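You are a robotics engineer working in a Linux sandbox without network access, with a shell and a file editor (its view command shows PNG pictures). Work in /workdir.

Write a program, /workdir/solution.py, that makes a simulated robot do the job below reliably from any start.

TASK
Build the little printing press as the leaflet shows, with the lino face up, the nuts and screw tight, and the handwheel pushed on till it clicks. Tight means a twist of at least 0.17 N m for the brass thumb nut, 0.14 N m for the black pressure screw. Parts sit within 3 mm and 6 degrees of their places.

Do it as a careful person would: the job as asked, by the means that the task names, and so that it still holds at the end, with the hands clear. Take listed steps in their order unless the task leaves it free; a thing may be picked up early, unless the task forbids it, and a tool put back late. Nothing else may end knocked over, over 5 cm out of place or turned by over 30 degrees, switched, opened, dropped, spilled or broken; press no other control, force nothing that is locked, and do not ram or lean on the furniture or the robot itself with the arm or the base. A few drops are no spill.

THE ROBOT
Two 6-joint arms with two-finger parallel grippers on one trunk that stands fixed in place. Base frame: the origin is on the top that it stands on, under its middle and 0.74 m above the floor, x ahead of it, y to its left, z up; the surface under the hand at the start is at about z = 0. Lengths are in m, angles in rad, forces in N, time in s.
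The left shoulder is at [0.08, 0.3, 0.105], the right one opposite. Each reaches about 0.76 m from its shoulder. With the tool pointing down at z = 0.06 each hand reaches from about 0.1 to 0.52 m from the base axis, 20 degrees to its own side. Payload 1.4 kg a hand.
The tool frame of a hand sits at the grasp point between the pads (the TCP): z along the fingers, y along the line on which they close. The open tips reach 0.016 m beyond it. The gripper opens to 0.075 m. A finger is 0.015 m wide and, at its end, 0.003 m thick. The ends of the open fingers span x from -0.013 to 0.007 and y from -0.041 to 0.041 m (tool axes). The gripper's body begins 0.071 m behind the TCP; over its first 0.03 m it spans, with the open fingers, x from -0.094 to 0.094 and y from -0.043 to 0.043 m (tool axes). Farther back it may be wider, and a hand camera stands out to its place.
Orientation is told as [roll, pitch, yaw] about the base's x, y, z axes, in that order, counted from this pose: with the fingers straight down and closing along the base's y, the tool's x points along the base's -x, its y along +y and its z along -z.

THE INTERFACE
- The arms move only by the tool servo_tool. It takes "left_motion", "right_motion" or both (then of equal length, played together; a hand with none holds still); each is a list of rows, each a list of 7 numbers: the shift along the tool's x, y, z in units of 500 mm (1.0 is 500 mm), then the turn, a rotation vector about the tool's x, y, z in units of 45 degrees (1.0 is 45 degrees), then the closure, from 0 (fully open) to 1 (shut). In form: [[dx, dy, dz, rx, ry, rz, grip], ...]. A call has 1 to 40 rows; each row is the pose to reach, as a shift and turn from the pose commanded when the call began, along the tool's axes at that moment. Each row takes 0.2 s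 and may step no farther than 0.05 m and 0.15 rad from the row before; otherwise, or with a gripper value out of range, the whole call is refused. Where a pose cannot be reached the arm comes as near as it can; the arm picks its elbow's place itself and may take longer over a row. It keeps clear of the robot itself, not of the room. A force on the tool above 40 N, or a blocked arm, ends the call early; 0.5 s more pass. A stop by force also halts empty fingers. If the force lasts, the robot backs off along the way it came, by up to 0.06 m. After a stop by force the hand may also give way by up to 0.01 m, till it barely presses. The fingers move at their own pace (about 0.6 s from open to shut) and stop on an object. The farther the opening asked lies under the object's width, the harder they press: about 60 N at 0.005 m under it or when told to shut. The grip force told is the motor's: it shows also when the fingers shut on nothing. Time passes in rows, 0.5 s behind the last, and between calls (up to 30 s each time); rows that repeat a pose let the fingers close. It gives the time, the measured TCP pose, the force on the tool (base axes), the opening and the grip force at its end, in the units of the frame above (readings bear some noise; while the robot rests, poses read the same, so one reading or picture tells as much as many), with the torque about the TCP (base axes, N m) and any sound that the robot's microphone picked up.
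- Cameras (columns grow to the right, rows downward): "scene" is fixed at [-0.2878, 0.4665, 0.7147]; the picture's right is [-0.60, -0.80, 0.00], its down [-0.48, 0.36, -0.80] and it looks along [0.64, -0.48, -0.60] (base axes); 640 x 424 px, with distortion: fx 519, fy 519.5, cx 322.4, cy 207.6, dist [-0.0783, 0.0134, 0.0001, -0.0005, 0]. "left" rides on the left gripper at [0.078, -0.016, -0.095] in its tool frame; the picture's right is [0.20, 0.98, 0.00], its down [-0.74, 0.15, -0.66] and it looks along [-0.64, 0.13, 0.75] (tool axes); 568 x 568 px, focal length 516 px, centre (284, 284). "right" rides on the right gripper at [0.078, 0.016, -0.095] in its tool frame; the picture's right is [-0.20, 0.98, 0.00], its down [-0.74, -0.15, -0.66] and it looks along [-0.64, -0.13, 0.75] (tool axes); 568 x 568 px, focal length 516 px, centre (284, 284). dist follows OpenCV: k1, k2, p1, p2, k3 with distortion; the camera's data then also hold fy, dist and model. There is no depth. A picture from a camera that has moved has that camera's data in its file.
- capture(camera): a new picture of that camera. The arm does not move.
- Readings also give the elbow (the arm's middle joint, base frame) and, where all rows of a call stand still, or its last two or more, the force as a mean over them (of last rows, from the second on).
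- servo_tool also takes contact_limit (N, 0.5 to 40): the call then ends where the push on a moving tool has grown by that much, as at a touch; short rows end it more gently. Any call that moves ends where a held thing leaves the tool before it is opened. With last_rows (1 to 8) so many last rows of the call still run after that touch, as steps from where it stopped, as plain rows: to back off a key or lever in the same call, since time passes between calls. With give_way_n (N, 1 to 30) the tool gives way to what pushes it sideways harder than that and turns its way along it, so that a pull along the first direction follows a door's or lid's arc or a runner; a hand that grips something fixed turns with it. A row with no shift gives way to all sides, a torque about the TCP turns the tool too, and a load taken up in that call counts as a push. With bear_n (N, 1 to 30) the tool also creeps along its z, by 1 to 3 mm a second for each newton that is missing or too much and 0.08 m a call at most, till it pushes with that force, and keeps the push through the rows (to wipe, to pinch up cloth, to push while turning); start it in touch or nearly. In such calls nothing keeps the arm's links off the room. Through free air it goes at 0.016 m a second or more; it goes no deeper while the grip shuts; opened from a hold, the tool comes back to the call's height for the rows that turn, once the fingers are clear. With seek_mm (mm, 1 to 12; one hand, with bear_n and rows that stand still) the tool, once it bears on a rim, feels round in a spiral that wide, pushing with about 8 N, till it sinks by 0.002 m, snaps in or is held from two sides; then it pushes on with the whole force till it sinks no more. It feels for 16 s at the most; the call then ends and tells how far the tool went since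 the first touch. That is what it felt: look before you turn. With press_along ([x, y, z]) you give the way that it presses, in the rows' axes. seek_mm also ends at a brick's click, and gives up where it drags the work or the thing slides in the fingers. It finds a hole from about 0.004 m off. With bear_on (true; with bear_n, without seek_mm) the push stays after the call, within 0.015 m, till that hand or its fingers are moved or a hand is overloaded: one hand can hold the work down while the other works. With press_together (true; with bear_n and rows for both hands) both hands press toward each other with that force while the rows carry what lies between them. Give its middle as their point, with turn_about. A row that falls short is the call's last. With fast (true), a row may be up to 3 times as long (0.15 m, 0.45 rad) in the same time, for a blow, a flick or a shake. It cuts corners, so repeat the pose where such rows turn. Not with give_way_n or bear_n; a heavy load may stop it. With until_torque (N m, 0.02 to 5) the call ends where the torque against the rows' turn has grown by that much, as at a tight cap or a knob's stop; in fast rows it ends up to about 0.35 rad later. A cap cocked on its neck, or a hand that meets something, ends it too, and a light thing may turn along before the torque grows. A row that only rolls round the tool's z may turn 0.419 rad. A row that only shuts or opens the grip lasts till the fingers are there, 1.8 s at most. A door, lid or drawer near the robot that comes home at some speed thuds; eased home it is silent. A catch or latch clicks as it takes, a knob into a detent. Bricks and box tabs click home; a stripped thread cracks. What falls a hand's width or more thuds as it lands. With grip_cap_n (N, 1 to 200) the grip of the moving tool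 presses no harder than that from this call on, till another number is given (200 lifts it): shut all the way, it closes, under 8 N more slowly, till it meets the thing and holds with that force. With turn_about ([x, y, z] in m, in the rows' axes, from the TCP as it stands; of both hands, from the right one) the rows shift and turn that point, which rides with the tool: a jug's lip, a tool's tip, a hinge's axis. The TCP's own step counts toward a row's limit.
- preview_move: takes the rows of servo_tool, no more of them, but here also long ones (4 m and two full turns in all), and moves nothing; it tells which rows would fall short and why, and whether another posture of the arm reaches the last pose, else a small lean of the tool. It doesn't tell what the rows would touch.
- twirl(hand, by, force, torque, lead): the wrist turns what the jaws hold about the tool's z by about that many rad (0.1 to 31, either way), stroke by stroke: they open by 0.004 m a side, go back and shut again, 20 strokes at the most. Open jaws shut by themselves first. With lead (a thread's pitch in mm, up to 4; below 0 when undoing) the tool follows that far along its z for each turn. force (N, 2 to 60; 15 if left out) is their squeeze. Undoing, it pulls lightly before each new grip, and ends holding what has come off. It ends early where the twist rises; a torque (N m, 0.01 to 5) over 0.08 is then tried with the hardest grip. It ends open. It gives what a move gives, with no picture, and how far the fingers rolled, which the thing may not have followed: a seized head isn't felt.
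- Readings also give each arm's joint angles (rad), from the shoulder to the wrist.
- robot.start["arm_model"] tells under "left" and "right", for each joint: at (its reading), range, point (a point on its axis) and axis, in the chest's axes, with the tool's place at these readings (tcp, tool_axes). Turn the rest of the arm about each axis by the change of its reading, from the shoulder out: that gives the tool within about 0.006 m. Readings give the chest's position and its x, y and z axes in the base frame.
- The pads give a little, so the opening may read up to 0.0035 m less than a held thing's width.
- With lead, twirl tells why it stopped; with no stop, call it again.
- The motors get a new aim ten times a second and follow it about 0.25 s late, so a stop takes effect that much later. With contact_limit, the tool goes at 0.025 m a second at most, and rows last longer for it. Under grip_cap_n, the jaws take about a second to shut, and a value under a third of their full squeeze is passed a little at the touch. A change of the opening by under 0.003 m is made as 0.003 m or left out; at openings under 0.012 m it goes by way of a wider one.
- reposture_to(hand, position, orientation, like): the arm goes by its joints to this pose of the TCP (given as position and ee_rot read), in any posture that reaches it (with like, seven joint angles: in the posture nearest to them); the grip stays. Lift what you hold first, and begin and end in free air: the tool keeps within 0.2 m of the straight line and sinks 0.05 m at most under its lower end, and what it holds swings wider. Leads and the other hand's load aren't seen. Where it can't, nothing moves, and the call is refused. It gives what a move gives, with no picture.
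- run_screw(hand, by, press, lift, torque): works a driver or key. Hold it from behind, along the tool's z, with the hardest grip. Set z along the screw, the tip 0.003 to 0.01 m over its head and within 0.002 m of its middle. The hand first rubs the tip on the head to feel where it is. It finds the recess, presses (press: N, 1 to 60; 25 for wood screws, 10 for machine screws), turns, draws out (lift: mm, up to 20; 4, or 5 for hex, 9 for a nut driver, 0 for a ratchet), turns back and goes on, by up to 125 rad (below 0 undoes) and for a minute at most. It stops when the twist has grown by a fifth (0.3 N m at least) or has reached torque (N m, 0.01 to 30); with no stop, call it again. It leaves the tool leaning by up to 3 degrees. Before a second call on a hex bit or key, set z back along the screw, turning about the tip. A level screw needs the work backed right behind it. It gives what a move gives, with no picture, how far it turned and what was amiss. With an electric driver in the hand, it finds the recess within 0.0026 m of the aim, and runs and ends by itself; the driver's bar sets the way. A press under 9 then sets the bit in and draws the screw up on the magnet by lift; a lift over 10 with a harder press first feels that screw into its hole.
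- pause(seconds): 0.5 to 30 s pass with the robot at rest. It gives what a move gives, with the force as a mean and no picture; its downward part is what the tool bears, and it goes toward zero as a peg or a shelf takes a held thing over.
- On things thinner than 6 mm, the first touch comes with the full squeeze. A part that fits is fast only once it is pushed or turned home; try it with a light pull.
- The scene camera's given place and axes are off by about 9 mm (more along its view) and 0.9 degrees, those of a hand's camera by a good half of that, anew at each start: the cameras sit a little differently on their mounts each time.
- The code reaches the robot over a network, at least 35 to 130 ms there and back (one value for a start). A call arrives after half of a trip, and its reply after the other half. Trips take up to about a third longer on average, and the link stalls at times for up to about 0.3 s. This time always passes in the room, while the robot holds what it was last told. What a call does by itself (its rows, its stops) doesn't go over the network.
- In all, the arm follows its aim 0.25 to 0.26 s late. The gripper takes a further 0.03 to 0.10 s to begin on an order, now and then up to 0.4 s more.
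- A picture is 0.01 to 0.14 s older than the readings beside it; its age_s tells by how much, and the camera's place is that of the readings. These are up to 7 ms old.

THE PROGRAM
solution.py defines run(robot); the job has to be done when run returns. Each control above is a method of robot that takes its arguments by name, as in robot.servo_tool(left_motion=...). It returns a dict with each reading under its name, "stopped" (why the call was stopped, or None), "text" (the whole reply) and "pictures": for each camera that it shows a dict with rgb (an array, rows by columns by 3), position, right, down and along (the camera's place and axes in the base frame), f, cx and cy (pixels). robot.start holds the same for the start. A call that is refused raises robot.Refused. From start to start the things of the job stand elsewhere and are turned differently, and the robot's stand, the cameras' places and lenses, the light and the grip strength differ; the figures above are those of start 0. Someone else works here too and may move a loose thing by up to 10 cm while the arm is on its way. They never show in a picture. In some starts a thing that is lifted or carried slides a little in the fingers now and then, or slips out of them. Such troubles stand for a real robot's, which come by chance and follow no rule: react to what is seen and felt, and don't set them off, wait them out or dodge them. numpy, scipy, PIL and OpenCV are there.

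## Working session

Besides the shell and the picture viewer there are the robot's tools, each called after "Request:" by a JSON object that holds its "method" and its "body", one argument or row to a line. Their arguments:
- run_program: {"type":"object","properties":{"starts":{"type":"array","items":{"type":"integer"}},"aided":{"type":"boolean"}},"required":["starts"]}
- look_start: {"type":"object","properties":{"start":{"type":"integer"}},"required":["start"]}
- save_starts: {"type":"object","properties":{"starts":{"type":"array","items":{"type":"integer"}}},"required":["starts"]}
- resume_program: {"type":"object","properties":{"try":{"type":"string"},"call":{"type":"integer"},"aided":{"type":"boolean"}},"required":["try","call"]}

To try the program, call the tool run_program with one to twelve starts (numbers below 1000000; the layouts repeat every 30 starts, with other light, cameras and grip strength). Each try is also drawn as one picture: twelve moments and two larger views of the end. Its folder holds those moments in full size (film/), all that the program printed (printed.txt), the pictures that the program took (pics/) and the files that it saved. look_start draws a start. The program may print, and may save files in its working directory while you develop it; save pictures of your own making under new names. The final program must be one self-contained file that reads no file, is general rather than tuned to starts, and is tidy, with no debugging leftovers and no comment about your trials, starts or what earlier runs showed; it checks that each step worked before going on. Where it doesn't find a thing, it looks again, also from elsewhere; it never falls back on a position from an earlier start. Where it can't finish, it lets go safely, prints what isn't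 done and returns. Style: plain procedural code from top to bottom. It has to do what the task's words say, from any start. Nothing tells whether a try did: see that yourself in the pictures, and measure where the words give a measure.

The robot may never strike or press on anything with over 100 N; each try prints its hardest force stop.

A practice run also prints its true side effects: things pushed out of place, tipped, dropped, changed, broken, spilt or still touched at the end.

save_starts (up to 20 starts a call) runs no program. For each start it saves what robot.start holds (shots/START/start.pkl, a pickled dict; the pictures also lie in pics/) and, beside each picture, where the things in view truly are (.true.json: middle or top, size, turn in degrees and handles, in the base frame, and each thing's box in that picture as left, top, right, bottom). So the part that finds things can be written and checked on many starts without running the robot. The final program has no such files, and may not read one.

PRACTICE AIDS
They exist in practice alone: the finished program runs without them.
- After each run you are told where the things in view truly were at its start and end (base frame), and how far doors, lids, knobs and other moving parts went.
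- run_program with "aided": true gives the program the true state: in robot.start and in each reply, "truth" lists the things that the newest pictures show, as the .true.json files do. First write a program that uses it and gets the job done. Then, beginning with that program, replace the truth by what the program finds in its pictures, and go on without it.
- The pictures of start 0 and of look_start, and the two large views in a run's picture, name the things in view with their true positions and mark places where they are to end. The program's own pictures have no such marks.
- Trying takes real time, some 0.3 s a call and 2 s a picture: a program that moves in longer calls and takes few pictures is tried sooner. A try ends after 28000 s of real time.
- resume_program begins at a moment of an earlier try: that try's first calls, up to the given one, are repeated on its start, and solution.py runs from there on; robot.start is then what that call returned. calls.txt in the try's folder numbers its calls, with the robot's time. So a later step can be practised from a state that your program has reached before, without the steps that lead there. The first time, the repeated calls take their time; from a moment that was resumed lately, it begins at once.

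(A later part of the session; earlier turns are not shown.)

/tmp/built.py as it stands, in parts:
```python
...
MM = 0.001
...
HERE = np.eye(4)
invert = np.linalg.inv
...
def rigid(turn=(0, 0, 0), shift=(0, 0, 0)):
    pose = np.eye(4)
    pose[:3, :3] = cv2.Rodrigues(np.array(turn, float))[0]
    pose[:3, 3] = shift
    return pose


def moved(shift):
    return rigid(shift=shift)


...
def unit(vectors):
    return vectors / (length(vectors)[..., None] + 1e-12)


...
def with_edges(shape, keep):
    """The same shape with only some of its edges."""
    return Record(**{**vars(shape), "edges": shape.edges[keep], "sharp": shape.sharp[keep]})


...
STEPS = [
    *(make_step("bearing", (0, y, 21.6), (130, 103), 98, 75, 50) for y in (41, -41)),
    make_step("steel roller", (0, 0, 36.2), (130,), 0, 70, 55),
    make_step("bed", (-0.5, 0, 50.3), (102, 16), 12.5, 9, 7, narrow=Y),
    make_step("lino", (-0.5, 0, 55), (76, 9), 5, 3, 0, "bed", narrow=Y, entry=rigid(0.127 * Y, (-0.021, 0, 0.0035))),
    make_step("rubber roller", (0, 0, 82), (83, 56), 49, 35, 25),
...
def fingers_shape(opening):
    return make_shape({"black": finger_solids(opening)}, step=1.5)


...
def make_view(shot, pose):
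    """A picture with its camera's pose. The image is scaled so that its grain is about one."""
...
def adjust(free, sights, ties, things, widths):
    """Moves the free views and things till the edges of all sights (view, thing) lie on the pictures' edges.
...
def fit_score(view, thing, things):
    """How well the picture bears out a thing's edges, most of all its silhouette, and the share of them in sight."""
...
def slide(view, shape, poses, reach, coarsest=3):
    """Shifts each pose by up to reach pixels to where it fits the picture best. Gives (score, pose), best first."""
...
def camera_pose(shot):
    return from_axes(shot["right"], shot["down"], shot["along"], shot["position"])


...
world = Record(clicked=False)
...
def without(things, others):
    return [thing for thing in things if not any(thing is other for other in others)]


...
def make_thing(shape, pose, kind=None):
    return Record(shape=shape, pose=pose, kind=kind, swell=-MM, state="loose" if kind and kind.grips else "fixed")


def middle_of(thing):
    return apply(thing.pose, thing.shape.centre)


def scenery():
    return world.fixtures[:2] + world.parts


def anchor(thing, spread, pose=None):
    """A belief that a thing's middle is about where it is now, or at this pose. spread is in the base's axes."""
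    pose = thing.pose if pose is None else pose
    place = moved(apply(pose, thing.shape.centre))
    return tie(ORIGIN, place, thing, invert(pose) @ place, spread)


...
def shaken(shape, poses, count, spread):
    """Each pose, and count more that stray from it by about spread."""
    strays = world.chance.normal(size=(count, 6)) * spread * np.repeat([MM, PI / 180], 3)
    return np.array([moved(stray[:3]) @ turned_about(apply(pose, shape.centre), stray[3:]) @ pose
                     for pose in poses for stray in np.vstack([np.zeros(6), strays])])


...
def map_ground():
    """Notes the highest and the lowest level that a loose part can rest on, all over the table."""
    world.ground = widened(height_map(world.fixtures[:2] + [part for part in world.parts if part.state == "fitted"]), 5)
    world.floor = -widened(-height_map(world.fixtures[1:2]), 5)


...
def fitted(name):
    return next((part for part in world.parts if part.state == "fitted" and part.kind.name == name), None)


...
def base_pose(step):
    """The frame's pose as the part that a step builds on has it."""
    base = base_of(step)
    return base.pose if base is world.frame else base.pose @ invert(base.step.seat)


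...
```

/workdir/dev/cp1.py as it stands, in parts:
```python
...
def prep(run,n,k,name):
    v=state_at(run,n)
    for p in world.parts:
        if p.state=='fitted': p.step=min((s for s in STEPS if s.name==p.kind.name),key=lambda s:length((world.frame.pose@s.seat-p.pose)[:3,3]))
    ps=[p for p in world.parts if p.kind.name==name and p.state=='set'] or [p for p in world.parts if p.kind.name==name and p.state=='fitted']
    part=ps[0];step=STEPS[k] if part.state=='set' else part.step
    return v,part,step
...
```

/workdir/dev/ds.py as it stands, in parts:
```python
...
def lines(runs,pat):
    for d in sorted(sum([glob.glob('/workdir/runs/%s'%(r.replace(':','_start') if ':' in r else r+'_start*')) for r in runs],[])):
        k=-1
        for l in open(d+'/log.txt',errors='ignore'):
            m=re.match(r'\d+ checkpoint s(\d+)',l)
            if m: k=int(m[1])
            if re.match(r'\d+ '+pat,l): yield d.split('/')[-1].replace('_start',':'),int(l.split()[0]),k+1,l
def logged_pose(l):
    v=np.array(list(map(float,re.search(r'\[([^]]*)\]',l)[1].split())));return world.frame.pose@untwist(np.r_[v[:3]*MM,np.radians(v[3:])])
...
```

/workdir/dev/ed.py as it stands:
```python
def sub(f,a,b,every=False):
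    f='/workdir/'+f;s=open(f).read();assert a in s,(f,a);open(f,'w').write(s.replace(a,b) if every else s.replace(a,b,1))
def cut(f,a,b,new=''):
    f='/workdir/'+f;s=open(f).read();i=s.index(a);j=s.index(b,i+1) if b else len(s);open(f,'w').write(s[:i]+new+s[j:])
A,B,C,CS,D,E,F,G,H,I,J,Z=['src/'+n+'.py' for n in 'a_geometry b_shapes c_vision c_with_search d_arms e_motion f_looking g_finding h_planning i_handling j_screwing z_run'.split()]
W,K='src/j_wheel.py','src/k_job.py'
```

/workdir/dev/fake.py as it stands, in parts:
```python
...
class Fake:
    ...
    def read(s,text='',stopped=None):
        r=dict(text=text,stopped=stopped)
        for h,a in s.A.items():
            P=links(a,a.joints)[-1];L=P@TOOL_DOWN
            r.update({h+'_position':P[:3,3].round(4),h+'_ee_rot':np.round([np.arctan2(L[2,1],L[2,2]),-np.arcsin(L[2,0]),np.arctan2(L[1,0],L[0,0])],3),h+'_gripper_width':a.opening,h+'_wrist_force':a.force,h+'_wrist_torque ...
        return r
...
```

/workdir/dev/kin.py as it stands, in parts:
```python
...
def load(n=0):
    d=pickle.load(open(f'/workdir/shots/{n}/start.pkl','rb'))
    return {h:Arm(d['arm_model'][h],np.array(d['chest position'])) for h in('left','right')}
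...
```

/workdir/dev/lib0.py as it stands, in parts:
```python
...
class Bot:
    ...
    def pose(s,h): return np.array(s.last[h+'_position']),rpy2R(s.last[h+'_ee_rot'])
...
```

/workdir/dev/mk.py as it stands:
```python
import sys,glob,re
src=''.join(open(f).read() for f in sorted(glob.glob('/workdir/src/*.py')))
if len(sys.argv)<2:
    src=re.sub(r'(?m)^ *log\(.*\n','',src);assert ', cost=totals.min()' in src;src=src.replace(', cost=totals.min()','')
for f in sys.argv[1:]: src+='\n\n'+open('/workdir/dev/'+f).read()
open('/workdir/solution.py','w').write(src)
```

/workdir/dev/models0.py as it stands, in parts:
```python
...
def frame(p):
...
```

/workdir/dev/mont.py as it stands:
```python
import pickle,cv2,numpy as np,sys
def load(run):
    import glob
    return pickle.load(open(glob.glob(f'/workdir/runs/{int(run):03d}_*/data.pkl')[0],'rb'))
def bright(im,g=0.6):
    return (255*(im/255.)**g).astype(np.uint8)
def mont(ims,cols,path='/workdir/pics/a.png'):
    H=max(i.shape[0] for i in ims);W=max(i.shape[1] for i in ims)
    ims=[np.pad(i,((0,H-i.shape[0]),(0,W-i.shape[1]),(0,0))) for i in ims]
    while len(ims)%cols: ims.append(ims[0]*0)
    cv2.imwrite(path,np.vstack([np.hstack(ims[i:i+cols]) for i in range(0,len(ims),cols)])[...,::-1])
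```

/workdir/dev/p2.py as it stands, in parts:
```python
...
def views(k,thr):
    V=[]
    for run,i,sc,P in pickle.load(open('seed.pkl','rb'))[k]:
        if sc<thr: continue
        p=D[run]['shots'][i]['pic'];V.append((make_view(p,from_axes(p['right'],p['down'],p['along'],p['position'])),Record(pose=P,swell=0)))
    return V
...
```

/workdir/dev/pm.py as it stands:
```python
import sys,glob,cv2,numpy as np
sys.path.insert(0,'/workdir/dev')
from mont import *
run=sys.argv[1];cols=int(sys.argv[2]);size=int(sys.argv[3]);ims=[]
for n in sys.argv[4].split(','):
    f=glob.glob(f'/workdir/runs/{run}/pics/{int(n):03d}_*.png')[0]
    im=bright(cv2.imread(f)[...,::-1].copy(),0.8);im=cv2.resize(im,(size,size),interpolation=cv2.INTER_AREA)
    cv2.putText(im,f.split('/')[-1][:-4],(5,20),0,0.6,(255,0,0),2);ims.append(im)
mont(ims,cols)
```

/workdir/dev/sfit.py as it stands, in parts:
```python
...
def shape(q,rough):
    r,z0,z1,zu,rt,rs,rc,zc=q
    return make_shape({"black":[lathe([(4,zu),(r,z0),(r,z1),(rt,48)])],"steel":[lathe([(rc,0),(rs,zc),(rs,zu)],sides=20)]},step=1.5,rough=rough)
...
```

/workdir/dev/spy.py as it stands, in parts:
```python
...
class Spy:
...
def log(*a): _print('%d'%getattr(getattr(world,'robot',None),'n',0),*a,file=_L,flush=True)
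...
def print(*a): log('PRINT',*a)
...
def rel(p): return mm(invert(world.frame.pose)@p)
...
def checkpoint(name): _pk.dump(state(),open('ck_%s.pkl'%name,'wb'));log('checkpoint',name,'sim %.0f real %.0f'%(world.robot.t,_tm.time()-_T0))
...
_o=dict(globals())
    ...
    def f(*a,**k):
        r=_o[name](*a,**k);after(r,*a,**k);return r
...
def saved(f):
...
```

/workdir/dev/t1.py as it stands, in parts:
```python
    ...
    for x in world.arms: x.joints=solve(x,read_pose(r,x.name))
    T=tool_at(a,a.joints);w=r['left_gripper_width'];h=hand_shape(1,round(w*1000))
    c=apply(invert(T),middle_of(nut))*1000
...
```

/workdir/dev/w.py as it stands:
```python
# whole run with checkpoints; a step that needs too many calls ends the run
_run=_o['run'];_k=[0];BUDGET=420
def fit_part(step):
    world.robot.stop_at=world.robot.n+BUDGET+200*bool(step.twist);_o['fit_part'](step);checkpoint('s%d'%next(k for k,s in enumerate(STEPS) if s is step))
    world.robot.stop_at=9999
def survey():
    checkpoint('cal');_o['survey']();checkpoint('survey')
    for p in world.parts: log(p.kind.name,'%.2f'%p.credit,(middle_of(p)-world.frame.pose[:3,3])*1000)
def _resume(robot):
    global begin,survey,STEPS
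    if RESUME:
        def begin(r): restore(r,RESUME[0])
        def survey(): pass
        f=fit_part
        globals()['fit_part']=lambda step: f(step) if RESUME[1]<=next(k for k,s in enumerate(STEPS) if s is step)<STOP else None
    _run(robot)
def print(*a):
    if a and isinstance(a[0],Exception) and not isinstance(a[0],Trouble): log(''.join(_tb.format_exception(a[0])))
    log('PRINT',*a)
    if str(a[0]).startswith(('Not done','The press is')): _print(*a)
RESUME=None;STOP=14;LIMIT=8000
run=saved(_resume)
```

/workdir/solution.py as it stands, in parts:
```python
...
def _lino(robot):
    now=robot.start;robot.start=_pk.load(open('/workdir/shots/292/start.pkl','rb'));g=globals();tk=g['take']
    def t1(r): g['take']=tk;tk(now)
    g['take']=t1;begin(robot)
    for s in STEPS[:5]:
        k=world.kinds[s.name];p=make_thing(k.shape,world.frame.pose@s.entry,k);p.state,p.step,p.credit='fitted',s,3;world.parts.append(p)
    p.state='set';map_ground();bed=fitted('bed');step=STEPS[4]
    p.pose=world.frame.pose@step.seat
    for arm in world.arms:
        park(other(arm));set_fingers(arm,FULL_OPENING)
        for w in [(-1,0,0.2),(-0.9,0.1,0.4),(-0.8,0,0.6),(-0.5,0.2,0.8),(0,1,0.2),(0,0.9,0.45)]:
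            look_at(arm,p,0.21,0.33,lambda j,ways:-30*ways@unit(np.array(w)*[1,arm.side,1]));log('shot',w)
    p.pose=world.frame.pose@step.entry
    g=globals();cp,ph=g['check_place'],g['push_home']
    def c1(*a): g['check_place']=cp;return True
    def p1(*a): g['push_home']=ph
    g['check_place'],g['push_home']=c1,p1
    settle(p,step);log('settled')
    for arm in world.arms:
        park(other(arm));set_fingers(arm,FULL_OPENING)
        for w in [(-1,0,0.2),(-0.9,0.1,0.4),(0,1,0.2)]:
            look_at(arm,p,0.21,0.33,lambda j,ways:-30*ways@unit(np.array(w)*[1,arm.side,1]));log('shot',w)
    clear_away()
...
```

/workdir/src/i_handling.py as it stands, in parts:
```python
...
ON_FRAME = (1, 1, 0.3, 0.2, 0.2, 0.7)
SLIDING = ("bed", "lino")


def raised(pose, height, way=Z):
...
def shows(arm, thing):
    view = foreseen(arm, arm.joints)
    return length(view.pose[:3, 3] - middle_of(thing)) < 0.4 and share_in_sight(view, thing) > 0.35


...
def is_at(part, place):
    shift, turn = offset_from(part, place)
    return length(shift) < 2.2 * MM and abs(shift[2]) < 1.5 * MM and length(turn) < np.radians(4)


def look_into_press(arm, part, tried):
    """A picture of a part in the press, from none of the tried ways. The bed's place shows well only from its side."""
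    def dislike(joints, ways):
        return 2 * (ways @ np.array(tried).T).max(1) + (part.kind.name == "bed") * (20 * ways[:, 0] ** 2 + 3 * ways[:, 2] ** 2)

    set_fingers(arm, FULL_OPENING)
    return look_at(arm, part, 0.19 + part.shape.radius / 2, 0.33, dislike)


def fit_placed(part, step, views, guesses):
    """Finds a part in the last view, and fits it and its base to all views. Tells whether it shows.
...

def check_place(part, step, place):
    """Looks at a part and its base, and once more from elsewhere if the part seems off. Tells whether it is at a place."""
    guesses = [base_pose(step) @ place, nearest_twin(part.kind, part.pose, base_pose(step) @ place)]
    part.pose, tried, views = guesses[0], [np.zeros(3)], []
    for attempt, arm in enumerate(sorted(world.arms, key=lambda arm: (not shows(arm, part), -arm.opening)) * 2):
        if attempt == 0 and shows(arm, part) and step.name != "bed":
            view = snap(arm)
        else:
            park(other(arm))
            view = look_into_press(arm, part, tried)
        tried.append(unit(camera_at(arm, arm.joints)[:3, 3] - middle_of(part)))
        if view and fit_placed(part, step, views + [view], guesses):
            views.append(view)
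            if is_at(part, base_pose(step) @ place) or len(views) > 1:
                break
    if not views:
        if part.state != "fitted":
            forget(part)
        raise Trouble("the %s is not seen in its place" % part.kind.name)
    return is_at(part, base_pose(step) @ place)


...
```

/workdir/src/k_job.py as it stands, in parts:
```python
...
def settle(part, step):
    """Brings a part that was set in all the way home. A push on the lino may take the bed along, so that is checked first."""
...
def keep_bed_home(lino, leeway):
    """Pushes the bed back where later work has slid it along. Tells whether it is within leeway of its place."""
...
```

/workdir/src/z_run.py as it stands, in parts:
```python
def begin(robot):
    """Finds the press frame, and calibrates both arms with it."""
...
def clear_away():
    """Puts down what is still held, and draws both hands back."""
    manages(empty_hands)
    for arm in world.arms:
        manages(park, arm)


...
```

Request:
{"method": "resume_program", "body": {
  "try": "041_start292",
  "call": 274,
  "aided": true
}}

```text
start 292: the program ran to its end; ended at 757 s after 43 calls; force stops 0; side effects: none; picture: runs/043_start292/film.png
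truly, at the start (base frame, m): bronze fork bearing middle [0.056, 0.151, 0.018], turned -89.0 degrees; black pressure block middle [0.285, 0.16, 0.014], turned -149.0 degrees; bronze fork bearing middle [0.23, 0.087, 0.024], turned -23.0 degrees; black pressure block middle [0.448, -0.029, 0.014], turned -155.0 degrees; steel roller middle [0.21, -0.287, 0.026], turned 157.0 degrees; press bed middle [0.34, 0.22, 0.021], turned -90.0 degrees; lino block middle [0.147, -0.006, 0.011], turned 140.0 degrees; black rubber roller middle [0.3, -0.275, 0.026], turned 173.0 degrees; steel yoke middle [0.35, 0.085, 0.021], turned -90.0 degrees; green bridge plate middle [0.441, -0.348, 0.013], turned 12.0 degrees; brass thumb nut middle [0.468, -0.452, 0.008], turned 26.0 degrees; brass thumb nut middle [0.353, -0.392, 0.013], turned 18.0 degrees; black pressure screw middle [0.449, 0.116, 0.021], turned 57.0 degrees; red handwheel middle [0.276, -0.392, 0.034], turned -180.0 degrees; press frame middle [0.33, -0.08, 0.079], turned -90.0 degrees; press parts board middle [0.31, -0.08, 0.015], turned -90.0 degrees
truly, at the end (base frame, m): bronze fork bearing middle [0.33, -0.121, 0.046], turned -90.0 degrees; bronze fork bearing middle [0.33, -0.039, 0.046], turned -90.0 degrees; black pressure block middle [0.448, -0.029, 0.014], turned -155.0 degrees; steel roller middle [0.33, -0.091, 0.042], turned 132.0 degrees; press bed middle [0.331, -0.08, 0.061], turned -90.0 degrees; lino block middle [0.33, -0.08, 0.07], turned -90.0 degrees; black rubber roller middle [0.3, -0.275, 0.026], turned 175.0 degrees; steel yoke middle [0.35, 0.085, 0.021], turned -90.0 degrees; green bridge plate middle [0.441, -0.348, 0.013], turned 12.0 degrees; brass thumb nut middle [0.468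, -0.452, 0.008], turned 26.0 degrees; brass thumb nut middle [0.353, -0.392, 0.013], turned 18.0 degrees; black pressure screw middle [0.449, 0.116, 0.021], turned 55.0 degrees; red handwheel middle [0.276, -0.392, 0.034], turned -180.0 degrees; press frame middle [0.33, -0.08, 0.079], turned -90.0 degrees; press parts board middle [0.31, -0.08, 0.015], turned -90.0 degrees; folded red t-shirt middle [0.25, -0.615, 0.031], turned -89.0 degrees
Traceback (most recent call last):
  File "solution.py", line 2512, in run
    try: f(spy)
         ~^^^^^
  File "solution.py", line 2546, in _lino
    g['take']=t1;begin(robot)
                 ~~~~~^^^^^^^
  File "solution.py", line 2411, in begin
    calibrate(arm)
    ~~~~~~~~~^^^^^
  File "solution.py", line 1331, in calibrate
    raise Trouble("the %s camera does not make out the frame" % arm.name)
<run_path>.Trouble: the left camera does not make out the frame

real 124 s cpu 33 s calls 43
```

```bash
cd /workdir; python dev/pm.py 041_start292 4 400 349,373,376,388,423,441,485,578,610,941,945,949,952,1145,1169,1192; cut -c1-150 runs/043_start292/log.txt | head; ls runs/043_start292/v | head -50 | tr '\n' ' '
```

```text
43 Traceback (most recent call last):
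  File "solution.py", line 2512, in run
    try: f(spy)
         ~^^^^^
  File "solution.py", line 2546, in _lino
    g['take']=t1;begin(robot)
                 ~~~~~^^^^^^^
  File "solution.py", line 2411, in begin
    calibrate(arm)
    ~~~~~~~~~^^^^^
0002.png 0005.png 0007.png 0009.png 0011.png 0013.png 0015.png 0017.png 0019.png 0021.png 0023.png 0025.png 0027.png 0029.png 0031.png 0033.png 0035.png 0037.png 0039.png 0041.png 0043.png 
```

View /workdir/pics/a.png

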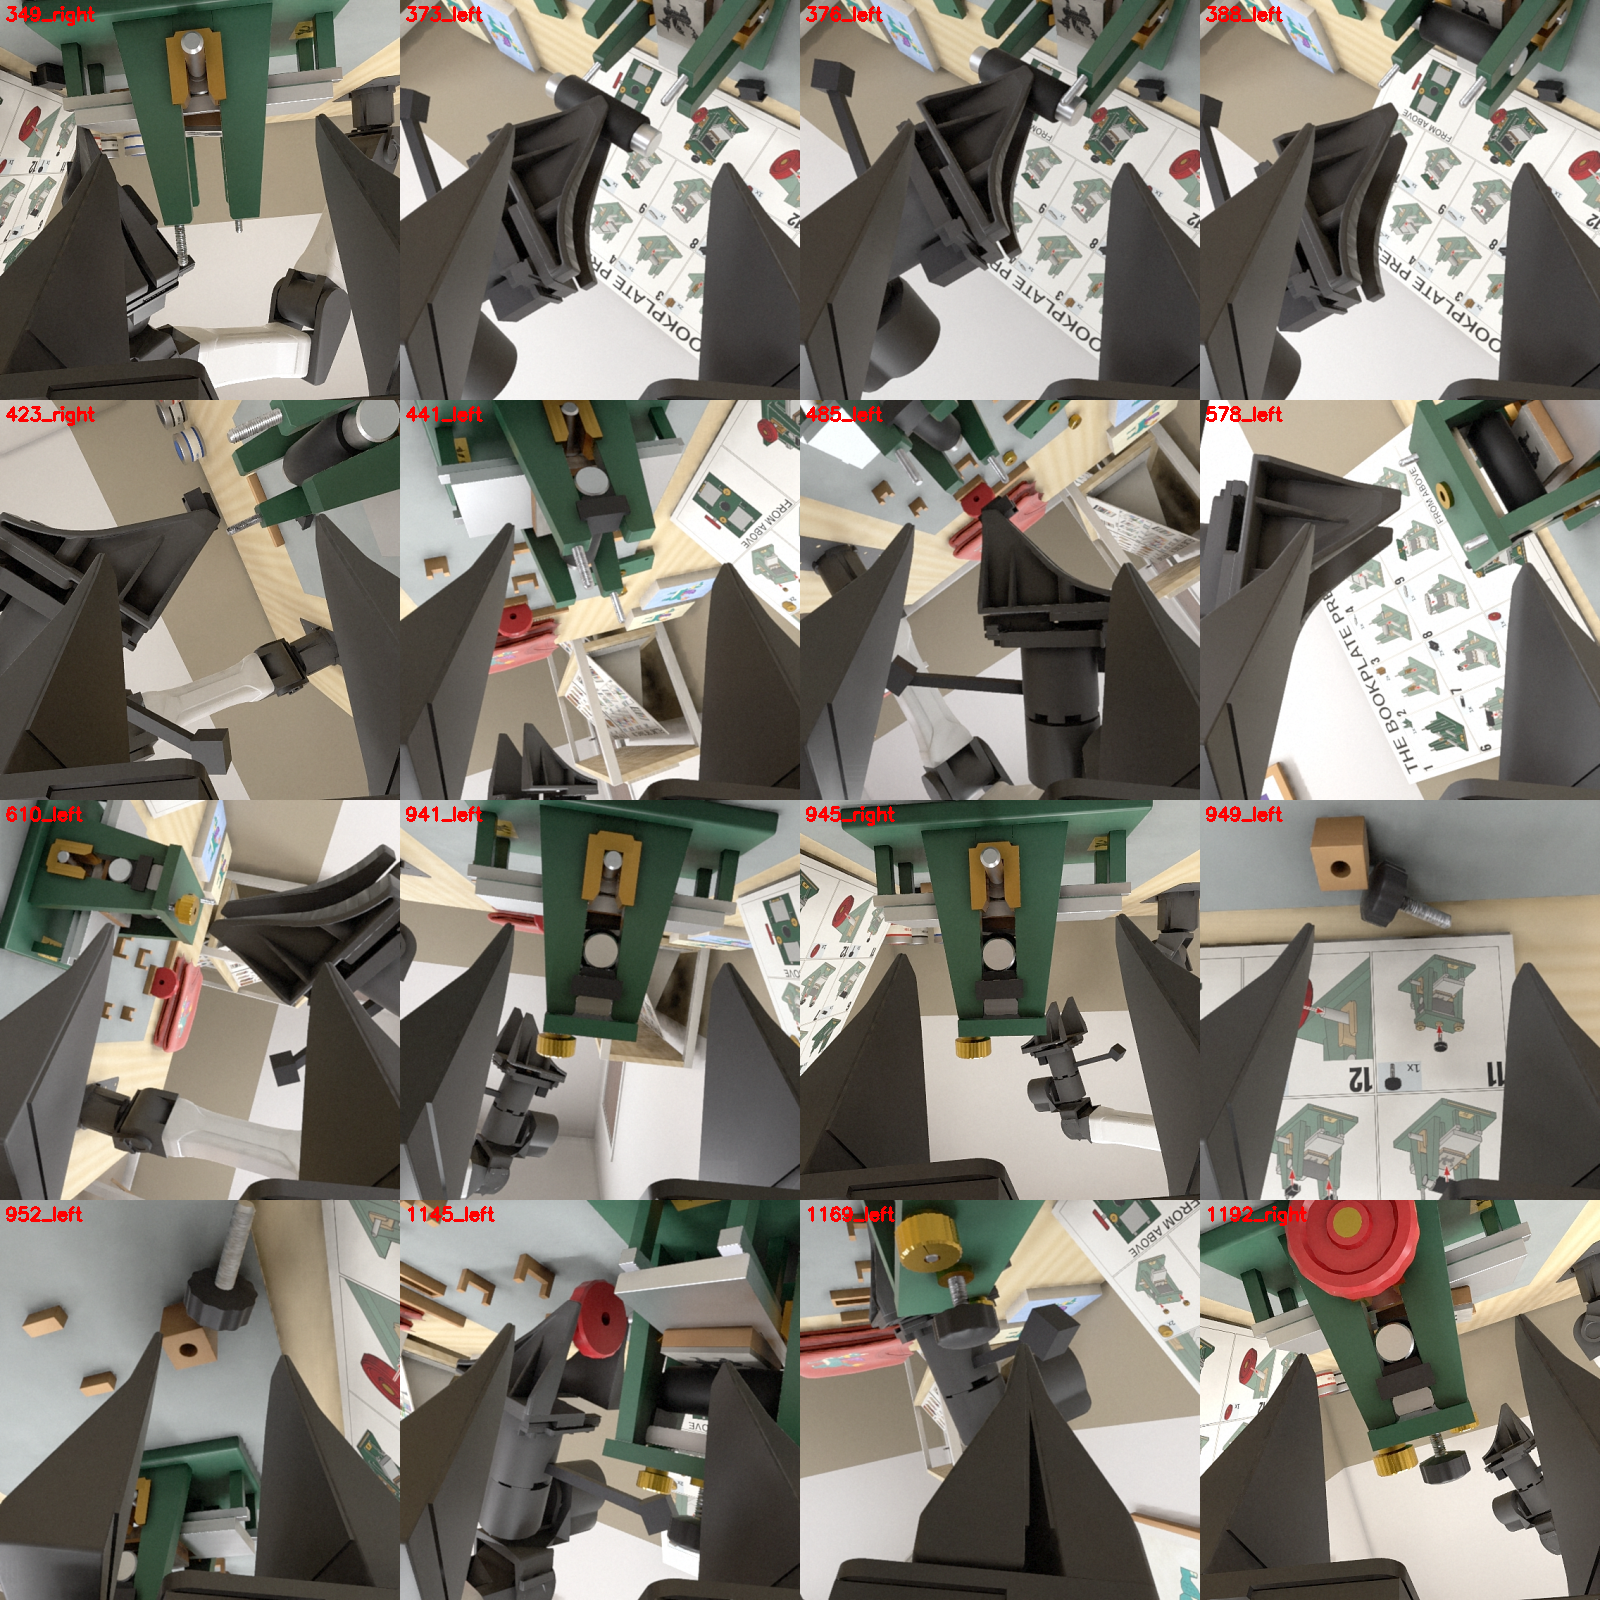

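```bash
cd /workdir; cp /tmp/src_040/*.py src/; cd dev; grep -n "def with_edges" -A4 ../src/*.py; cat > ln2.py <<'E'
# flat or propped: upper edges only, tilt held fixed
from cp1 import *
import json
PROPPED=rigid(0.093*Y,(-0.001,0,0.0025))
def duel(v,lino,seat,sp=(1,0.5,0.5,0.05,0.05,0.5)):
    top=make_thing(with_edges(lino.shape,lino.shape.edges[:,2]>6*MM),seat);rest=without(scenery(),[lino]);out=[]
    for top.pose in (seat,seat@PROPPED):
        p=top.pose
        adjust([top],[(v,top)],[anchor(top,sp)],rest,(3,2,1.5,1,1));out.append(fit_score(v,top,rest))
    return '%.2f %.2f d %+.2f sh %.2f'%(out[0][0],out[1][0],out[0][0]-out[1][0],out[0][1])
def foreign(pic,run):
    v,part,step=prep('036:125',293,4,'lino')
    d=json.load(open(f'/workdir/runs/{run}/pics/{pic}.json'));d['rgb']=cv2.imread(f'/workdir/runs/{run}/pics/{pic}.png')[...,::-1]
    w=make_view(d,world.frame.pose@moved((-0.33,0.08,-0.006))@camera_pose(d));w.arm=[a for a in world.arms if a.name in pic][0];w.n=int(pic[:3])
    w.screens=[(fingers_shape(75),invert(w.arm.eye),2*MM)]
    known=world.frame.pose;world.parts=[p for p in world.parts if p.state!='loose'];world.fixtures=world.fixtures[:1]
    for p in world.parts: p.pose=known@getattr(p,'step',step).seat
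    for p in (part,fitted('bed')): p.pose=p.pose@moved(1.5*MM*X)
    marks=[world.frame]+without(world.parts,[part]);fits=[];p0=w.pose
    for _,p in slide(w,world.frame.shape,shaken(world.frame.shape,[known],200,np.array([8,8,8,3,3,3])),80)[:12]:
        w.pose=known@invert(p)@p0
        for _ in range(2): adjust([w],[(w,m) for m in marks],[],scenery(),np.geomspace(6,1,8))
        fits.append((fit_score(w,world.frame,scenery())[0],w.pose))
        if fits[-1][0]>0.8: break
    w.score,w.pose=max(fits,key=lambda f:f[0]);return w,part,step
SP=[(1,0.5,0.5,0.05,0.05,0.5),(0.3,0.3,0.05,0.02,0.02,0.3)]
if __name__=='__main__':
  if sys.argv[1]=='x':
    cache={}
    for run,pic in [('041_start292',p) for p in ('316_left','320_left','330_right','373_left')]+[('043_start292',f.split('/')[-1][:-4]) for f in sorted(glob.glob('/workdir/runs/043_start292/pics/*_left.png'))[-21:]]:
        w,part,step=foreign(pic,run);cache[run,pic]=invert(world.frame.pose)@w.pose
        print(pic,'%.2f'%w.score,unit(w.pose[:3,3]-middle_of(part)).round(1),*[duel(w,part,part.pose,sp) for sp in SP],flush=True)
    pickle.dump(cache,open('/tmp/foreign.pkl','wb'))
  else:
   for run,n,k,l in lines(sys.argv[1].split(','),'seat lino'):
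    v,part,step=prep(run,n,k,'lino')
    if rel(logged_pose(l))[0]<-9: continue
    part.pose=seat=base_pose(step)@step.seat;ok=fit_placed(part,step,[v],[seat,seat])
    print(run,n,unit(v.pose[:3,3]-middle_of(part)).round(1),ok,*[duel(v,part,base_pose(step)@step.seat,sp) for sp in SP],flush=True)
E
export OMP_NUM_THREADS=1 OPENBLAS_NUM_THREADS=1; time python ln2.py x 2>&1 | cut -c1-150; time python ln2.py 030,031,032,036 2>&1 | cut -c1-150
```

```text
../src/a_geometry.py:197:def with_edges(shape, keep):
../src/a_geometry.py-198-    """The same shape with only some of its edges."""
../src/a_geometry.py-199-    return Record(**{**vars(shape), "edges": shape.edges[keep], "sharp": shape.sharp[keep]})
../src/a_geometry.py-200-
../src/a_geometry.py-201-
316_left 0.56 [-0.6  0.2  0.7] 0.31 0.36 d -0.05 sh 1.00 0.18 0.36 d -0.18 sh 1.00
320_left 0.79 [0.1 1.  0.2] 0.71 0.46 d +0.26 sh 0.27 0.62 0.53 d +0.09 sh 0.27
330_right 0.87 [-0.1 -1.   0.1] 0.61 0.94 d -0.33 sh 0.26 0.55 0.72 d -0.17 sh 0.26
373_left 0.42 [-0.7  0.4  0.7] 0.27 0.21 d +0.06 sh 0.86 0.16 0.23 d -0.08 sh 0.86
319_left 0.65 [-0.3  0.7  0.7] 0.57 0.43 d +0.14 sh 0.71 0.59 0.26 d +0.32 sh 0.70
322_left 0.90 [-0.6  0.4  0.6] 0.37 0.79 d -0.42 sh 0.75 0.31 0.60 d -0.29 sh 0.75
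324_left 0.82 [-0.3  0.3  0.9] 0.67 0.93 d -0.26 sh 0.91 0.61 0.92 d -0.31 sh 0.91
326_left 0.85 [-0.6  0.1  0.8] 0.88 0.90 d -0.02 sh 1.00 0.87 0.91 d -0.04 sh 1.00
328_left 0.82 [-0.4  0.3  0.8] 0.81 0.91 d -0.10 sh 0.84 0.82 0.91 d -0.09 sh 0.84
330_left 0.85 [-0.7  0.1  0.7] 0.74 0.91 d -0.17 sh 1.00 0.72 0.89 d -0.17 sh 1.00
332_left 0.86 [-0.4  0.4  0.8] 0.58 0.71 d -0.13 sh 0.86 0.59 0.68 d -0.09 sh 0.87
334_left 0.87 [-0.6  0.6  0.5] 0.49 0.85 d -0.36 sh 0.71 0.26 0.65 d -0.39 sh 0.71
337_left 0.84 [-0.3  0.4  0.9] 0.38 0.88 d -0.50 sh 0.89 0.57 0.86 d -0.29 sh 0.90
339_left 0.84 [-0.5 -0.   0.9] 0.78 0.92 d -0.15 sh 1.00 0.78 0.93 d -0.15 sh 1.00
341_left 0.90 [-0.2  0.6  0.8] 0.63 0.76 d -0.13 sh 0.68 0.57 0.76 d -0.19 sh 0.68
343_left 0.88 [-0.2  0.1  1. ] 0.63 0.94 d -0.30 sh 1.00 0.56 0.94 d -0.38 sh 1.00
345_left 0.81 [-0.9  0.1  0.5] 0.58 0.83 d -0.25 sh 1.00 0.63 0.84 d -0.21 sh 1.00
347_left 0.80 [-0.5  0.1  0.9] 0.83 0.95 d -0.13 sh 1.00 0.74 0.96 d -0.22 sh 1.00
349_left 0.49 [-0.8  0.1  0.5] 0.24 0.36 d -0.12 sh 1.00 0.22 0.11 d +0.11 sh 1.00
351_left 0.83 [-0.4  0.   0.9] 0.78 0.91 d -0.13 sh 1.00 0.80 0.90 d -0.10 sh 1.00
353_left 0.84 [-0.6  0.1  0.8] 0.64 0.95 d -0.31 sh 1.00 0.77 0.95 d -0.18 sh 1.00
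355_left 0.81 [-0.4 -0.   0.9] 0.74 0.94 d -0.20 sh 1.00 0.73 0.94 d -0.21 sh 1.00
357_left 0.85 [-0.8  0.1  0.6] 0.65 0.85 d -0.21 sh 1.00 0.68 0.86 d -0.17 sh 1.00
359_left 0.86 [-0.4 -0.1  0.9] 0.79 0.93 d -0.14 sh 1.00 0.77 0.92 d -0.15 sh 1.00
362_left 0.66 [-0.4  0.2  0.9] 0.71 0.91 d -0.20 sh 1.00 0.75 0.83 d -0.08 sh 1.00
030:34 279 [-0.5  0.2  0.8] True 0.82 0.78 d +0.04 sh 1.00 0.82 0.63 d +0.19 sh 1.00
030:35 290 [-0.5  0.2  0.9] True 0.90 0.73 d +0.17 sh 1.00 0.93 0.70 d +0.23 sh 1.00
030:45 445 [-0.9 -0.2  0.4] True 0.93 0.46 d +0.47 sh 0.70 0.65 0.39 d +0.26 sh 0.68
030:46 289 [-0.6  0.2  0.8] True 0.95 0.79 d +0.16 sh 1.00 0.90 0.78 d +0.12 sh 1.00
030:47 281 [-0.9  0.1  0.5] False 0.39 0.39 d +0.00 sh 1.00 0.41 0.38 d +0.04 sh 1.00
030:48 289 [-0.4  0.1  0.9] True 0.94 0.75 d +0.19 sh 1.00 0.94 0.75 d +0.19 sh 1.00
030:49 323 [-0.5  0.2  0.8] True 0.99 0.78 d +0.20 sh 1.00 0.96 0.78 d +0.18 sh 1.00
030:51 273 [-0.9 -0.   0.4] True 0.76 0.60 d +0.16 sh 0.43 0.45 0.42 d +0.03 sh 0.42
030:52 273 [-0.5  0.3  0.8] True 0.86 0.55 d +0.31 sh 0.98 0.78 0.47 d +0.31 sh 0.99
031:60 339 [-0.5  0.3  0.8] True 0.92 0.73 d +0.19 sh 1.00 0.92 0.72 d +0.20 sh 1.00
031:61 304 [-0.9  0.   0.4] True 0.79 0.64 d +0.15 sh 0.45 0.46 0.47 d -0.01 sh 0.43
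031:62 291 [-0.9 -0.2  0.3] True 0.46 0.34 d +0.12 sh 0.70 0.41 0.35 d +0.06 sh 0.70
031:63 380 [-0.8  0.2  0.6] True 0.98 0.75 d +0.23 sh 1.00 0.98 0.77 d +0.21 sh 1.00
031:67 302 [-0.9  0.1  0.4] True 0.96 0.68 d +0.28 sh 0.71 0.95 0.48 d +0.48 sh 0.70
031:68 371 [-0.9 -0.1  0.4] True 0.90 0.87 d +0.02 sh 0.46 0.63 0.56 d +0.07 sh 0.46
031:69 317 [-0.6 -0.1  0.8] True 0.71 0.55 d +0.15 sh 1.00 0.74 0.53 d +0.21 sh 1.00
031:78 295 [-0.5  0.3  0.8] True 0.88 0.61 d +0.26 sh 1.00 0.68 0.59 d +0.09 sh 1.00
031:83 269 [-0.9  0.1  0.4] True 0.78 0.76 d +0.02 sh 0.63 0.56 0.64 d -0.07 sh 0.62
031:85 289 [-0.5 -0.2  0.8] True 0.91 0.81 d +0.10 sh 1.00 0.91 0.79 d +0.12 sh 1.00
032:100 276 [-0.9 -0.1  0.4] True 0.42 0.41 d +0.01 sh 0.54 0.27 0.21 d +0.06 sh 0.54
032:101 287 [-0.8  0.1  0.5] True 0.99 0.71 d +0.27 sh 0.98 0.66 0.61 d +0.06 sh 0.97
032:102 309 [-0.5  0.1  0.9] True 0.96 0.85 d +0.11 sh 1.00 0.93 0.81 d +0.12 sh 1.00
032:103 305 [-0.9 -0.2  0.4] True 0.94 0.82 d +0.12 sh 0.56 0.87 0.70 d +0.17 sh 0.55
032:104 279 [-0.5  0.2  0.8] True 0.97 0.74 d +0.23 sh 1.00 0.98 0.76 d +0.22 sh 1.00
032:110 318 [0.5 0.9 0.1] True 0.73 0.59 d +0.14 sh 0.61 0.71 0.64 d +0.07 sh 0.60
032:114 278 [-0.6  0.2  0.8] True 0.98 0.77 d +0.21 sh 1.00 0.97 0.74 d +0.22 sh 1.00
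032:116 317 [-0.5  0.1  0.8] True 0.96 0.82 d +0.14 sh 1.00 0.87 0.82 d +0.05 sh 1.00
032:117 289 [-0.5  0.2  0.8] True 0.93 0.81 d +0.12 sh 1.00 0.82 0.72 d +0.11 sh 1.00
032:118 314 [-0.3  0.2  0.9] True 0.98 0.78 d +0.20 sh 1.00 0.96 0.76 d +0.20 sh 1.00
032:119 268 [-0.4  0.1  0.9] True 0.97 0.86 d +0.11 sh 1.00 0.95 0.82 d +0.13 sh 1.00
036:124 264 [ 0.2 -0.8  0.5] True 0.54 0.62 d -0.08 sh 0.53 0.62 0.50 d +0.13 sh 0.53
036:125 293 [-0.6  0.3  0.7] True 0.94 0.48 d +0.45 sh 1.00 0.91 0.51 d +0.40 sh 1.00
036:126 295 [-0.5  0.3  0.8] False 0.74 0.55 d +0.19 sh 0.97 0.76 0.56 d +0.20 sh 0.97
036:135 291 [-0.8  0.1  0.6] True 0.90 0.78 d +0.11 sh 1.00 0.87 0.75 d +0.11 sh 1.00
036:136 297 [-0.6  0.2  0.8] True 0.99 0.78 d +0.21 sh 1.00 0.99 0.73 d +0.25 sh 1.00
036:137 274 [-0.6 -0.3  0.7] True 0.87 0.68 d +0.19 sh 1.00 0.89 0.53 d +0.36 sh 1.00
036:139 321 [-0.9 -0.1  0.3] True 0.86 0.72 d +0.14 sh 0.57 0.82 0.54 d +0.28 sh 0.56
036:141 337 [-0.9 -0.   0.3] True 0.76 0.63 d +0.12 sh 0.42 0.69 0.56 d +0.13 sh 0.43
036:142 301 [ 0.3 -0.7  0.7] True 0.81 0.54 d +0.27 sh 0.70 0.84 0.54 d +0.30 sh 0.69
036:145 273 [-0.7 -0.1  0.7] True 0.90 0.67 d +0.24 sh 1.00 0.88 0.68 d +0.20 sh 1.00
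real	0m39.158s
user	0m37.286s
sys	0m0.418s

real	0m28.470s
user	0m27.254s
sys	0m0.527s
```

```bash
cd /workdir/dev; PYTHONPATH=. python - <<'E'
from ed import *
sub(I,'''SLIDING = ("bed", "lino")
''','''SLIDING = ("bed", "lino")
PROPPED = rigid(0.095 * Y, (-2.5 * MM, 0, 2.5 * MM))
''')
sub(I,'''def check_place(part, step, place):''','''def lies_flat(lino, seat, views):
    """Tells whether the lino's upper edges fit clearly better in its recess than with its near end propped on the rim."""
    top = make_thing(with_edges(lino.shape, lino.shape.edges[:, 2] > 6 * MM), seat)
    others, lead = without(scenery(), [lino]), 0
    for view, (top.pose, sign) in itertools.product(views, ((seat, 1), (seat @ PROPPED, -1))):
        adjust([top], [(view, top)], [anchor(top, (1, 0.5, 0.5, 0.05, 0.05, 0.5))], others, (4, 3, 2, 1.5, 1, 1))
        lead += sign * fit_score(view, top, others)[0]
    log('flat %+.2f'%lead)
    return lead > 0.05


def check_place(part, step, place):''')
sub(I,'''            views.append(view)
            if is_at(part, base_pose(step) @ place) or len(views) > 1:''','''            views.append(view)
            seat = base_pose(step) @ step.seat
            if step.name == "lino" and is_at(part, seat) and not lies_flat(part, seat, views):
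                part.pose = seat @ PROPPED
            if is_at(part, base_pose(step) @ place) or len(views) > 1:''')
E
cat > ln3.py <<'E'
from ln2 import *
import st
def lead(part,seat,v,x):
    st.PROPPED=rigid(0.095*Y,(-x*MM,0,2.5*MM));out=[];st.log=lambda s:out.append(s[5:]);lies_flat(part,seat,[v]);return out[0]
XS=(1,1.8,2.5)
for run,pic in pickle.load(open('/tmp/foreign.pkl','rb')):
    w,part,step=foreign(pic,run)
    if w.score>0.75: print('propped',pic,*[lead(part,part.pose@moved(b*MM*X),w,x) for b in (-1,0,2) for x in XS],flush=True)
for run,n,k,l in lines('030,031,032,036'.split(','),'seat lino'):
    v,part,step=prep(run,n,k,'lino')
    if rel(logged_pose(l))[0]<-9: continue
    part.pose=seat=base_pose(step)@step.seat;ok=fit_placed(part,step,[v],[seat,seat])
    print(run,n,ok,*[lead(part,base_pose(step)@step.seat,v,x) for x in XS],end='; ',flush=True)
E
export OMP_NUM_THREADS=1 OPENBLAS_NUM_THREADS=1; python ln3.py
```

```text
propped 320_left +0.22 +0.22 +0.22 +0.39 +0.30 +0.30 +0.28 +0.25 +0.25
propped 330_right -0.29 -0.28 -0.27 -0.34 -0.36 -0.36 -0.33 -0.38 -0.36
propped 322_left -0.30 -0.30 -0.16 -0.32 -0.31 -0.31 -0.41 -0.40 -0.40
propped 324_left -0.25 -0.25 -0.25 -0.47 -0.48 -0.48 -0.48 -0.47 -0.47
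propped 326_left +0.02 +0.02 +0.16 -0.03 -0.03 -0.02 -0.14 -0.14 -0.14
propped 328_left -0.06 -0.06 -0.06 -0.08 -0.08 -0.08 -0.37 -0.37 -0.37
propped 330_left -0.15 -0.16 -0.03 -0.16 -0.16 -0.16 -0.14 -0.14 -0.15
propped 332_left -0.14 -0.14 -0.13 -0.33 -0.32 -0.32 -0.35 -0.34 -0.36
propped 334_left -0.35 -0.35 -0.35 -0.36 -0.35 -0.35 -0.39 -0.39 -0.37
propped 337_left -0.30 -0.29 -0.01 -0.30 -0.30 -0.29 -0.51 -0.51 -0.50
propped 339_left -0.15 -0.16 +0.06 -0.16 -0.15 -0.15 -0.34 -0.33 -0.34
propped 341_left -0.18 -0.18 +0.02 -0.13 -0.13 -0.13 +0.02 -0.12 -0.13
propped 343_left -0.13 -0.14 +0.09 -0.28 -0.28 -0.28 -0.30 -0.30 -0.30
propped 345_left -0.19 -0.17 -0.18 -0.25 -0.24 -0.21 -0.27 -0.29 -0.31
propped 347_left -0.13 -0.13 +0.19 -0.15 -0.13 -0.14 -0.39 -0.38 -0.38
propped 351_left -0.13 -0.13 -0.14 -0.13 -0.14 -0.13 -0.37 -0.37 -0.37
propped 353_left -0.28 -0.27 -0.04 -0.29 -0.26 -0.27 -0.28 -0.27 -0.27
propped 355_left -0.21 -0.21 +0.01 -0.21 -0.21 -0.23 -0.43 -0.43 -0.43
propped 357_left -0.19 -0.20 -0.09 -0.18 -0.18 -0.20 -0.22 -0.20 -0.20
propped 359_left -0.14 -0.15 +0.10 -0.16 -0.16 -0.16 -0.37 -0.44 -0.44
030:34 279 True +0.01 +0.02 +0.18; 030:35 290 True +0.18 +0.19 +0.31; 030:45 445 True +0.35 +0.35 +0.35; 030:46 289 True +0.16 +0.16 +0.14; 030:47 281 False -0.00 -0.03 +0.02; 030:48 289 True +0.19 +0.19 +0.34; 030:49 323 True +0.20 +0.19 +0.41; 030:51 273 True +0.12 +0.11 +0.21; 030:52 273 True +0.21 +0.26 +0.39; 031:60 339 True +0.16 +0.18 +0.18; 031:61 304 True +0.15 +0.16 +0.26; 031:62 291 True +0.06 -0.00 -0.02; 031:63 380 True +0.22 +0.24 +0.25; 031:67 302 True +0.25 +0.25 +0.25; 031:68 371 True +0.02 +0.06 +0.06; 031:69 317 True +0.15 +0.14 +0.22; 031:78 295 True +0.28 +0.28 +0.43; 031:83 269 True +0.04 +0.03 +0.15; 031:85 289 True +0.12 +0.08 +0.25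; 032:100 276 True +0.03 -0.00 +0.04; 032:101 287 True +0.28 +0.27 +0.30; 032:102 309 True +0.12 +0.15 +0.23; 032:103 305 True +0.11 +0.12 +0.12; 032:104 279 True +0.23 +0.22 +0.34; 032:110 318 True +0.11 +0.08 +0.12; 032:114 278 True +0.21 +0.22 +0.21; 032:116 317 True +0.15 +0.16 +0.24; 032:117 289 True +0.12 +0.12 +0.25; 032:118 314 True +0.21 +0.38 +0.37; 032:119 268 True +0.14 +0.13 +0.25; 036:124 264 True -0.09 -0.08 -0.07; 036:125 293 True +0.24 +0.25 +0.25; 036:126 295 False +0.20 +0.26 +0.29; 036:135 291 True +0.12 +0.10 +0.10; 036:136 297 True +0.20 +0.20 +0.22; 036:137 274 True +0.22 +0.27 +0.22; 036:139 321 True +0.14 +0.13 +0.15; 036:141 337 True +0.28 +0.33 +0.33; 036:142 301 True +0.27 +0.27 +0.26; 036:145 273 True +0.24 +0.23 +0.24; 
```

```bash
cd /workdir/dev; PYTHONPATH=. python - <<'E'
from ed import *
sub(I,'PROPPED = rigid(0.095 * Y, (-2.5 * MM, 0, 2.5 * MM))','PROPPED = rigid(0.095 * Y, (-MM, 0, 2.5 * MM))')
sub(I,'''    """A picture of a part in the press, from none of the tried ways. The bed's place shows well only from its side."""
    def dislike(joints, ways):
        return 2 * (ways @ np.array(tried).T).max(1) + (part.kind.name == "bed") * (20 * ways[:, 0] ** 2 + 3 * ways[:, 2] ** 2)
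''','''    """A picture of a part in the press, from none of the tried ways. The bed shows well only from its side, the lino from its end."""
    def dislike(joints, ways):
        return 2 * (ways @ np.array(tried).T).max(1) + ways ** 2 @ {"bed": 20 * X + 3 * Z, "lino": 10 * Y}.get(part.kind.name, 0 * Z)
''')
sub(I,'''    part.pose, tried, views = guesses[0], [np.zeros(3)], []
''','''    part.pose, tried, views = guesses[0], [np.zeros(3)], []
    choosy = step.name == "bed" or step.name == "lino" and place is step.seat
''')
sub(I,'''shows(arm, part) and step.name != "bed":''','''shows(arm, part) and not choosy:''')
sub(I,'''    distance = max(path @ way, 0) + (1.2 * MM if step.name == "lino" else 0.2 * MM)''','''    distance = max(path @ way + 1.2 * MM, 2.7 * MM) if step.name == "lino" else max(path @ way, 0) + 0.2 * MM''')
E
cat > r292.py <<'E'
_R=[]
def scenery():
    for p in _R: p.pose=world.frame.pose@p.step.seat
    return world.fixtures[:2]+(world.parts or _R)
def find_frame():
    for s in STEPS[:5]:
        k=world.kinds[s.name];p=make_thing(k.shape,HERE,k);p.state,p.step,p.credit='fitted',s,3;_R.append(p)
    _o['find_frame']();log('frame',world.frame.pose[:3,3]*1000)
def _lino(robot):
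    now=robot.start;robot.start=_pk.load(open('/workdir/shots/292/start.pkl','rb'));g=globals();tk=g['take']
    def t1(r): g['take']=tk;tk(now)
    g['take']=t1;begin(robot)
    world.parts=list(_R);_R.clear();p=world.parts[-1];p.state='set';map_ground();step=STEPS[4];checkpoint('cal')
    p.pose=world.frame.pose@step.entry
    cp,ph=g['check_place'],g['push_home']
    cp(fitted('bed'),STEPS[3],STEPS[3].seat)
    def c1(*a): g['check_place']=cp;return True
    def p1(*a): g['push_home']=ph
    g['check_place'],g['push_home']=c1,p1
    settle(p,step);log('settled');p.state='fitted'
    keep_bed_home(1.5*MM)
    clear_away()
run=saved(_lino)
E
cat > t292.py <<'E'
from st import *
import json
S=pickle.load(open('/workdir/shots/292/start.pkl','rb'));C=pickle.load(open('/workdir/runs/043_start292/calls.pkl','rb'))
for name,kw,r in C[:8]: print(name,r.get('left_joint angles'),r.get('left_gripper_width'),r.get('right_gripper_width'),r['text'][:100].replace('\n',' '))
E
python t292.py; cd ..;  python dev/pm.py 043_start292 4 300 319,322,324,326
```

```text
servo_tool [1.213, -0.298, 0.0, 1.717, 1.342, 2.07, -1.082] 0.075 0.0 time: 680.1 left_position: [0.2476, 0.1232, 0.2588] left_ee_rot: [0.581, 0.22, -2.131] left_wrist_fo
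capture None None None taken
servo_tool [0.859, -0.585, 0.0, 2.234, 0.641, 1.44, 0.883] 0.075 0.0 time: 688.1 left_position: [0.2017, 0.0508, 0.1903] left_ee_rot: [-0.773, -0.424, 0.139] left_wrist_
servo_tool [0.757, -0.668, 0.0, 2.389, 0.417, 1.253, 1.48] 0.075 0.0 time: 690.0 left_position: [0.2062, 0.0332, 0.2138] left_ee_rot: [-1.032, 0.091, 0.495] left_wrist_f
capture None None None taken
servo_tool [0.586, 0.103, 0.0, 1.325, 1.339, 1.005, 1.147] 0.075 0.0 time: 693.5 left_position: [0.2711, 0.0124, 0.2762] left_ee_rot: [-0.602, 0.309, 0.354] left_wrist_f
capture None None None taken
servo_tool [1.129, -0.138, 0.0, 1.599, 1.061, 1.695, 1.827] 0.075 0.0 time: 696.7 left_position: [0.1993, -0.0453, 0.2601] left_ee_rot: [-0.629, 0.051, 0.723] left_wrist_
```

View /workdir/pics/a.png

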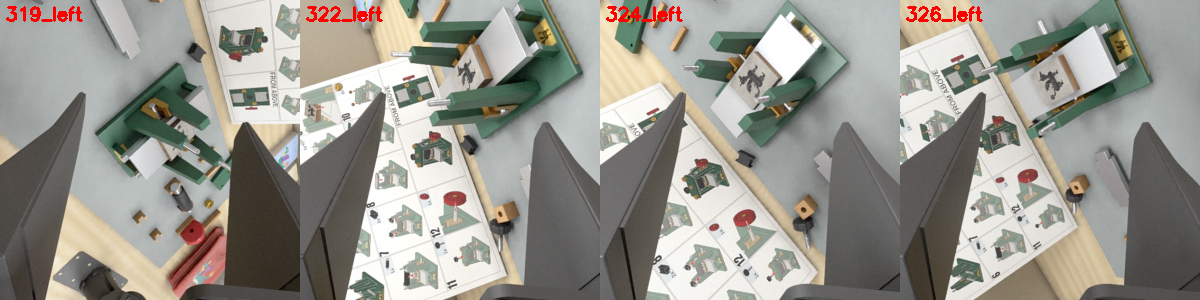

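```bash
cd /workdir; python dev/mk.py spy.py w.py r292.py; python -c "import ast;ast.parse(open('solution.py').read())"; awk 'length>140{print FILENAME": "FNR": "length}' src/*.py
```

```text
src/b_shapes.py: 24: 145
src/f_looking.py: 60: 141
src/g_finding.py: 57: 146
src/h_planning.py: 87: 143
src/i_handling.py: 207: 142
src/j_screwing.py: 58: 191
```

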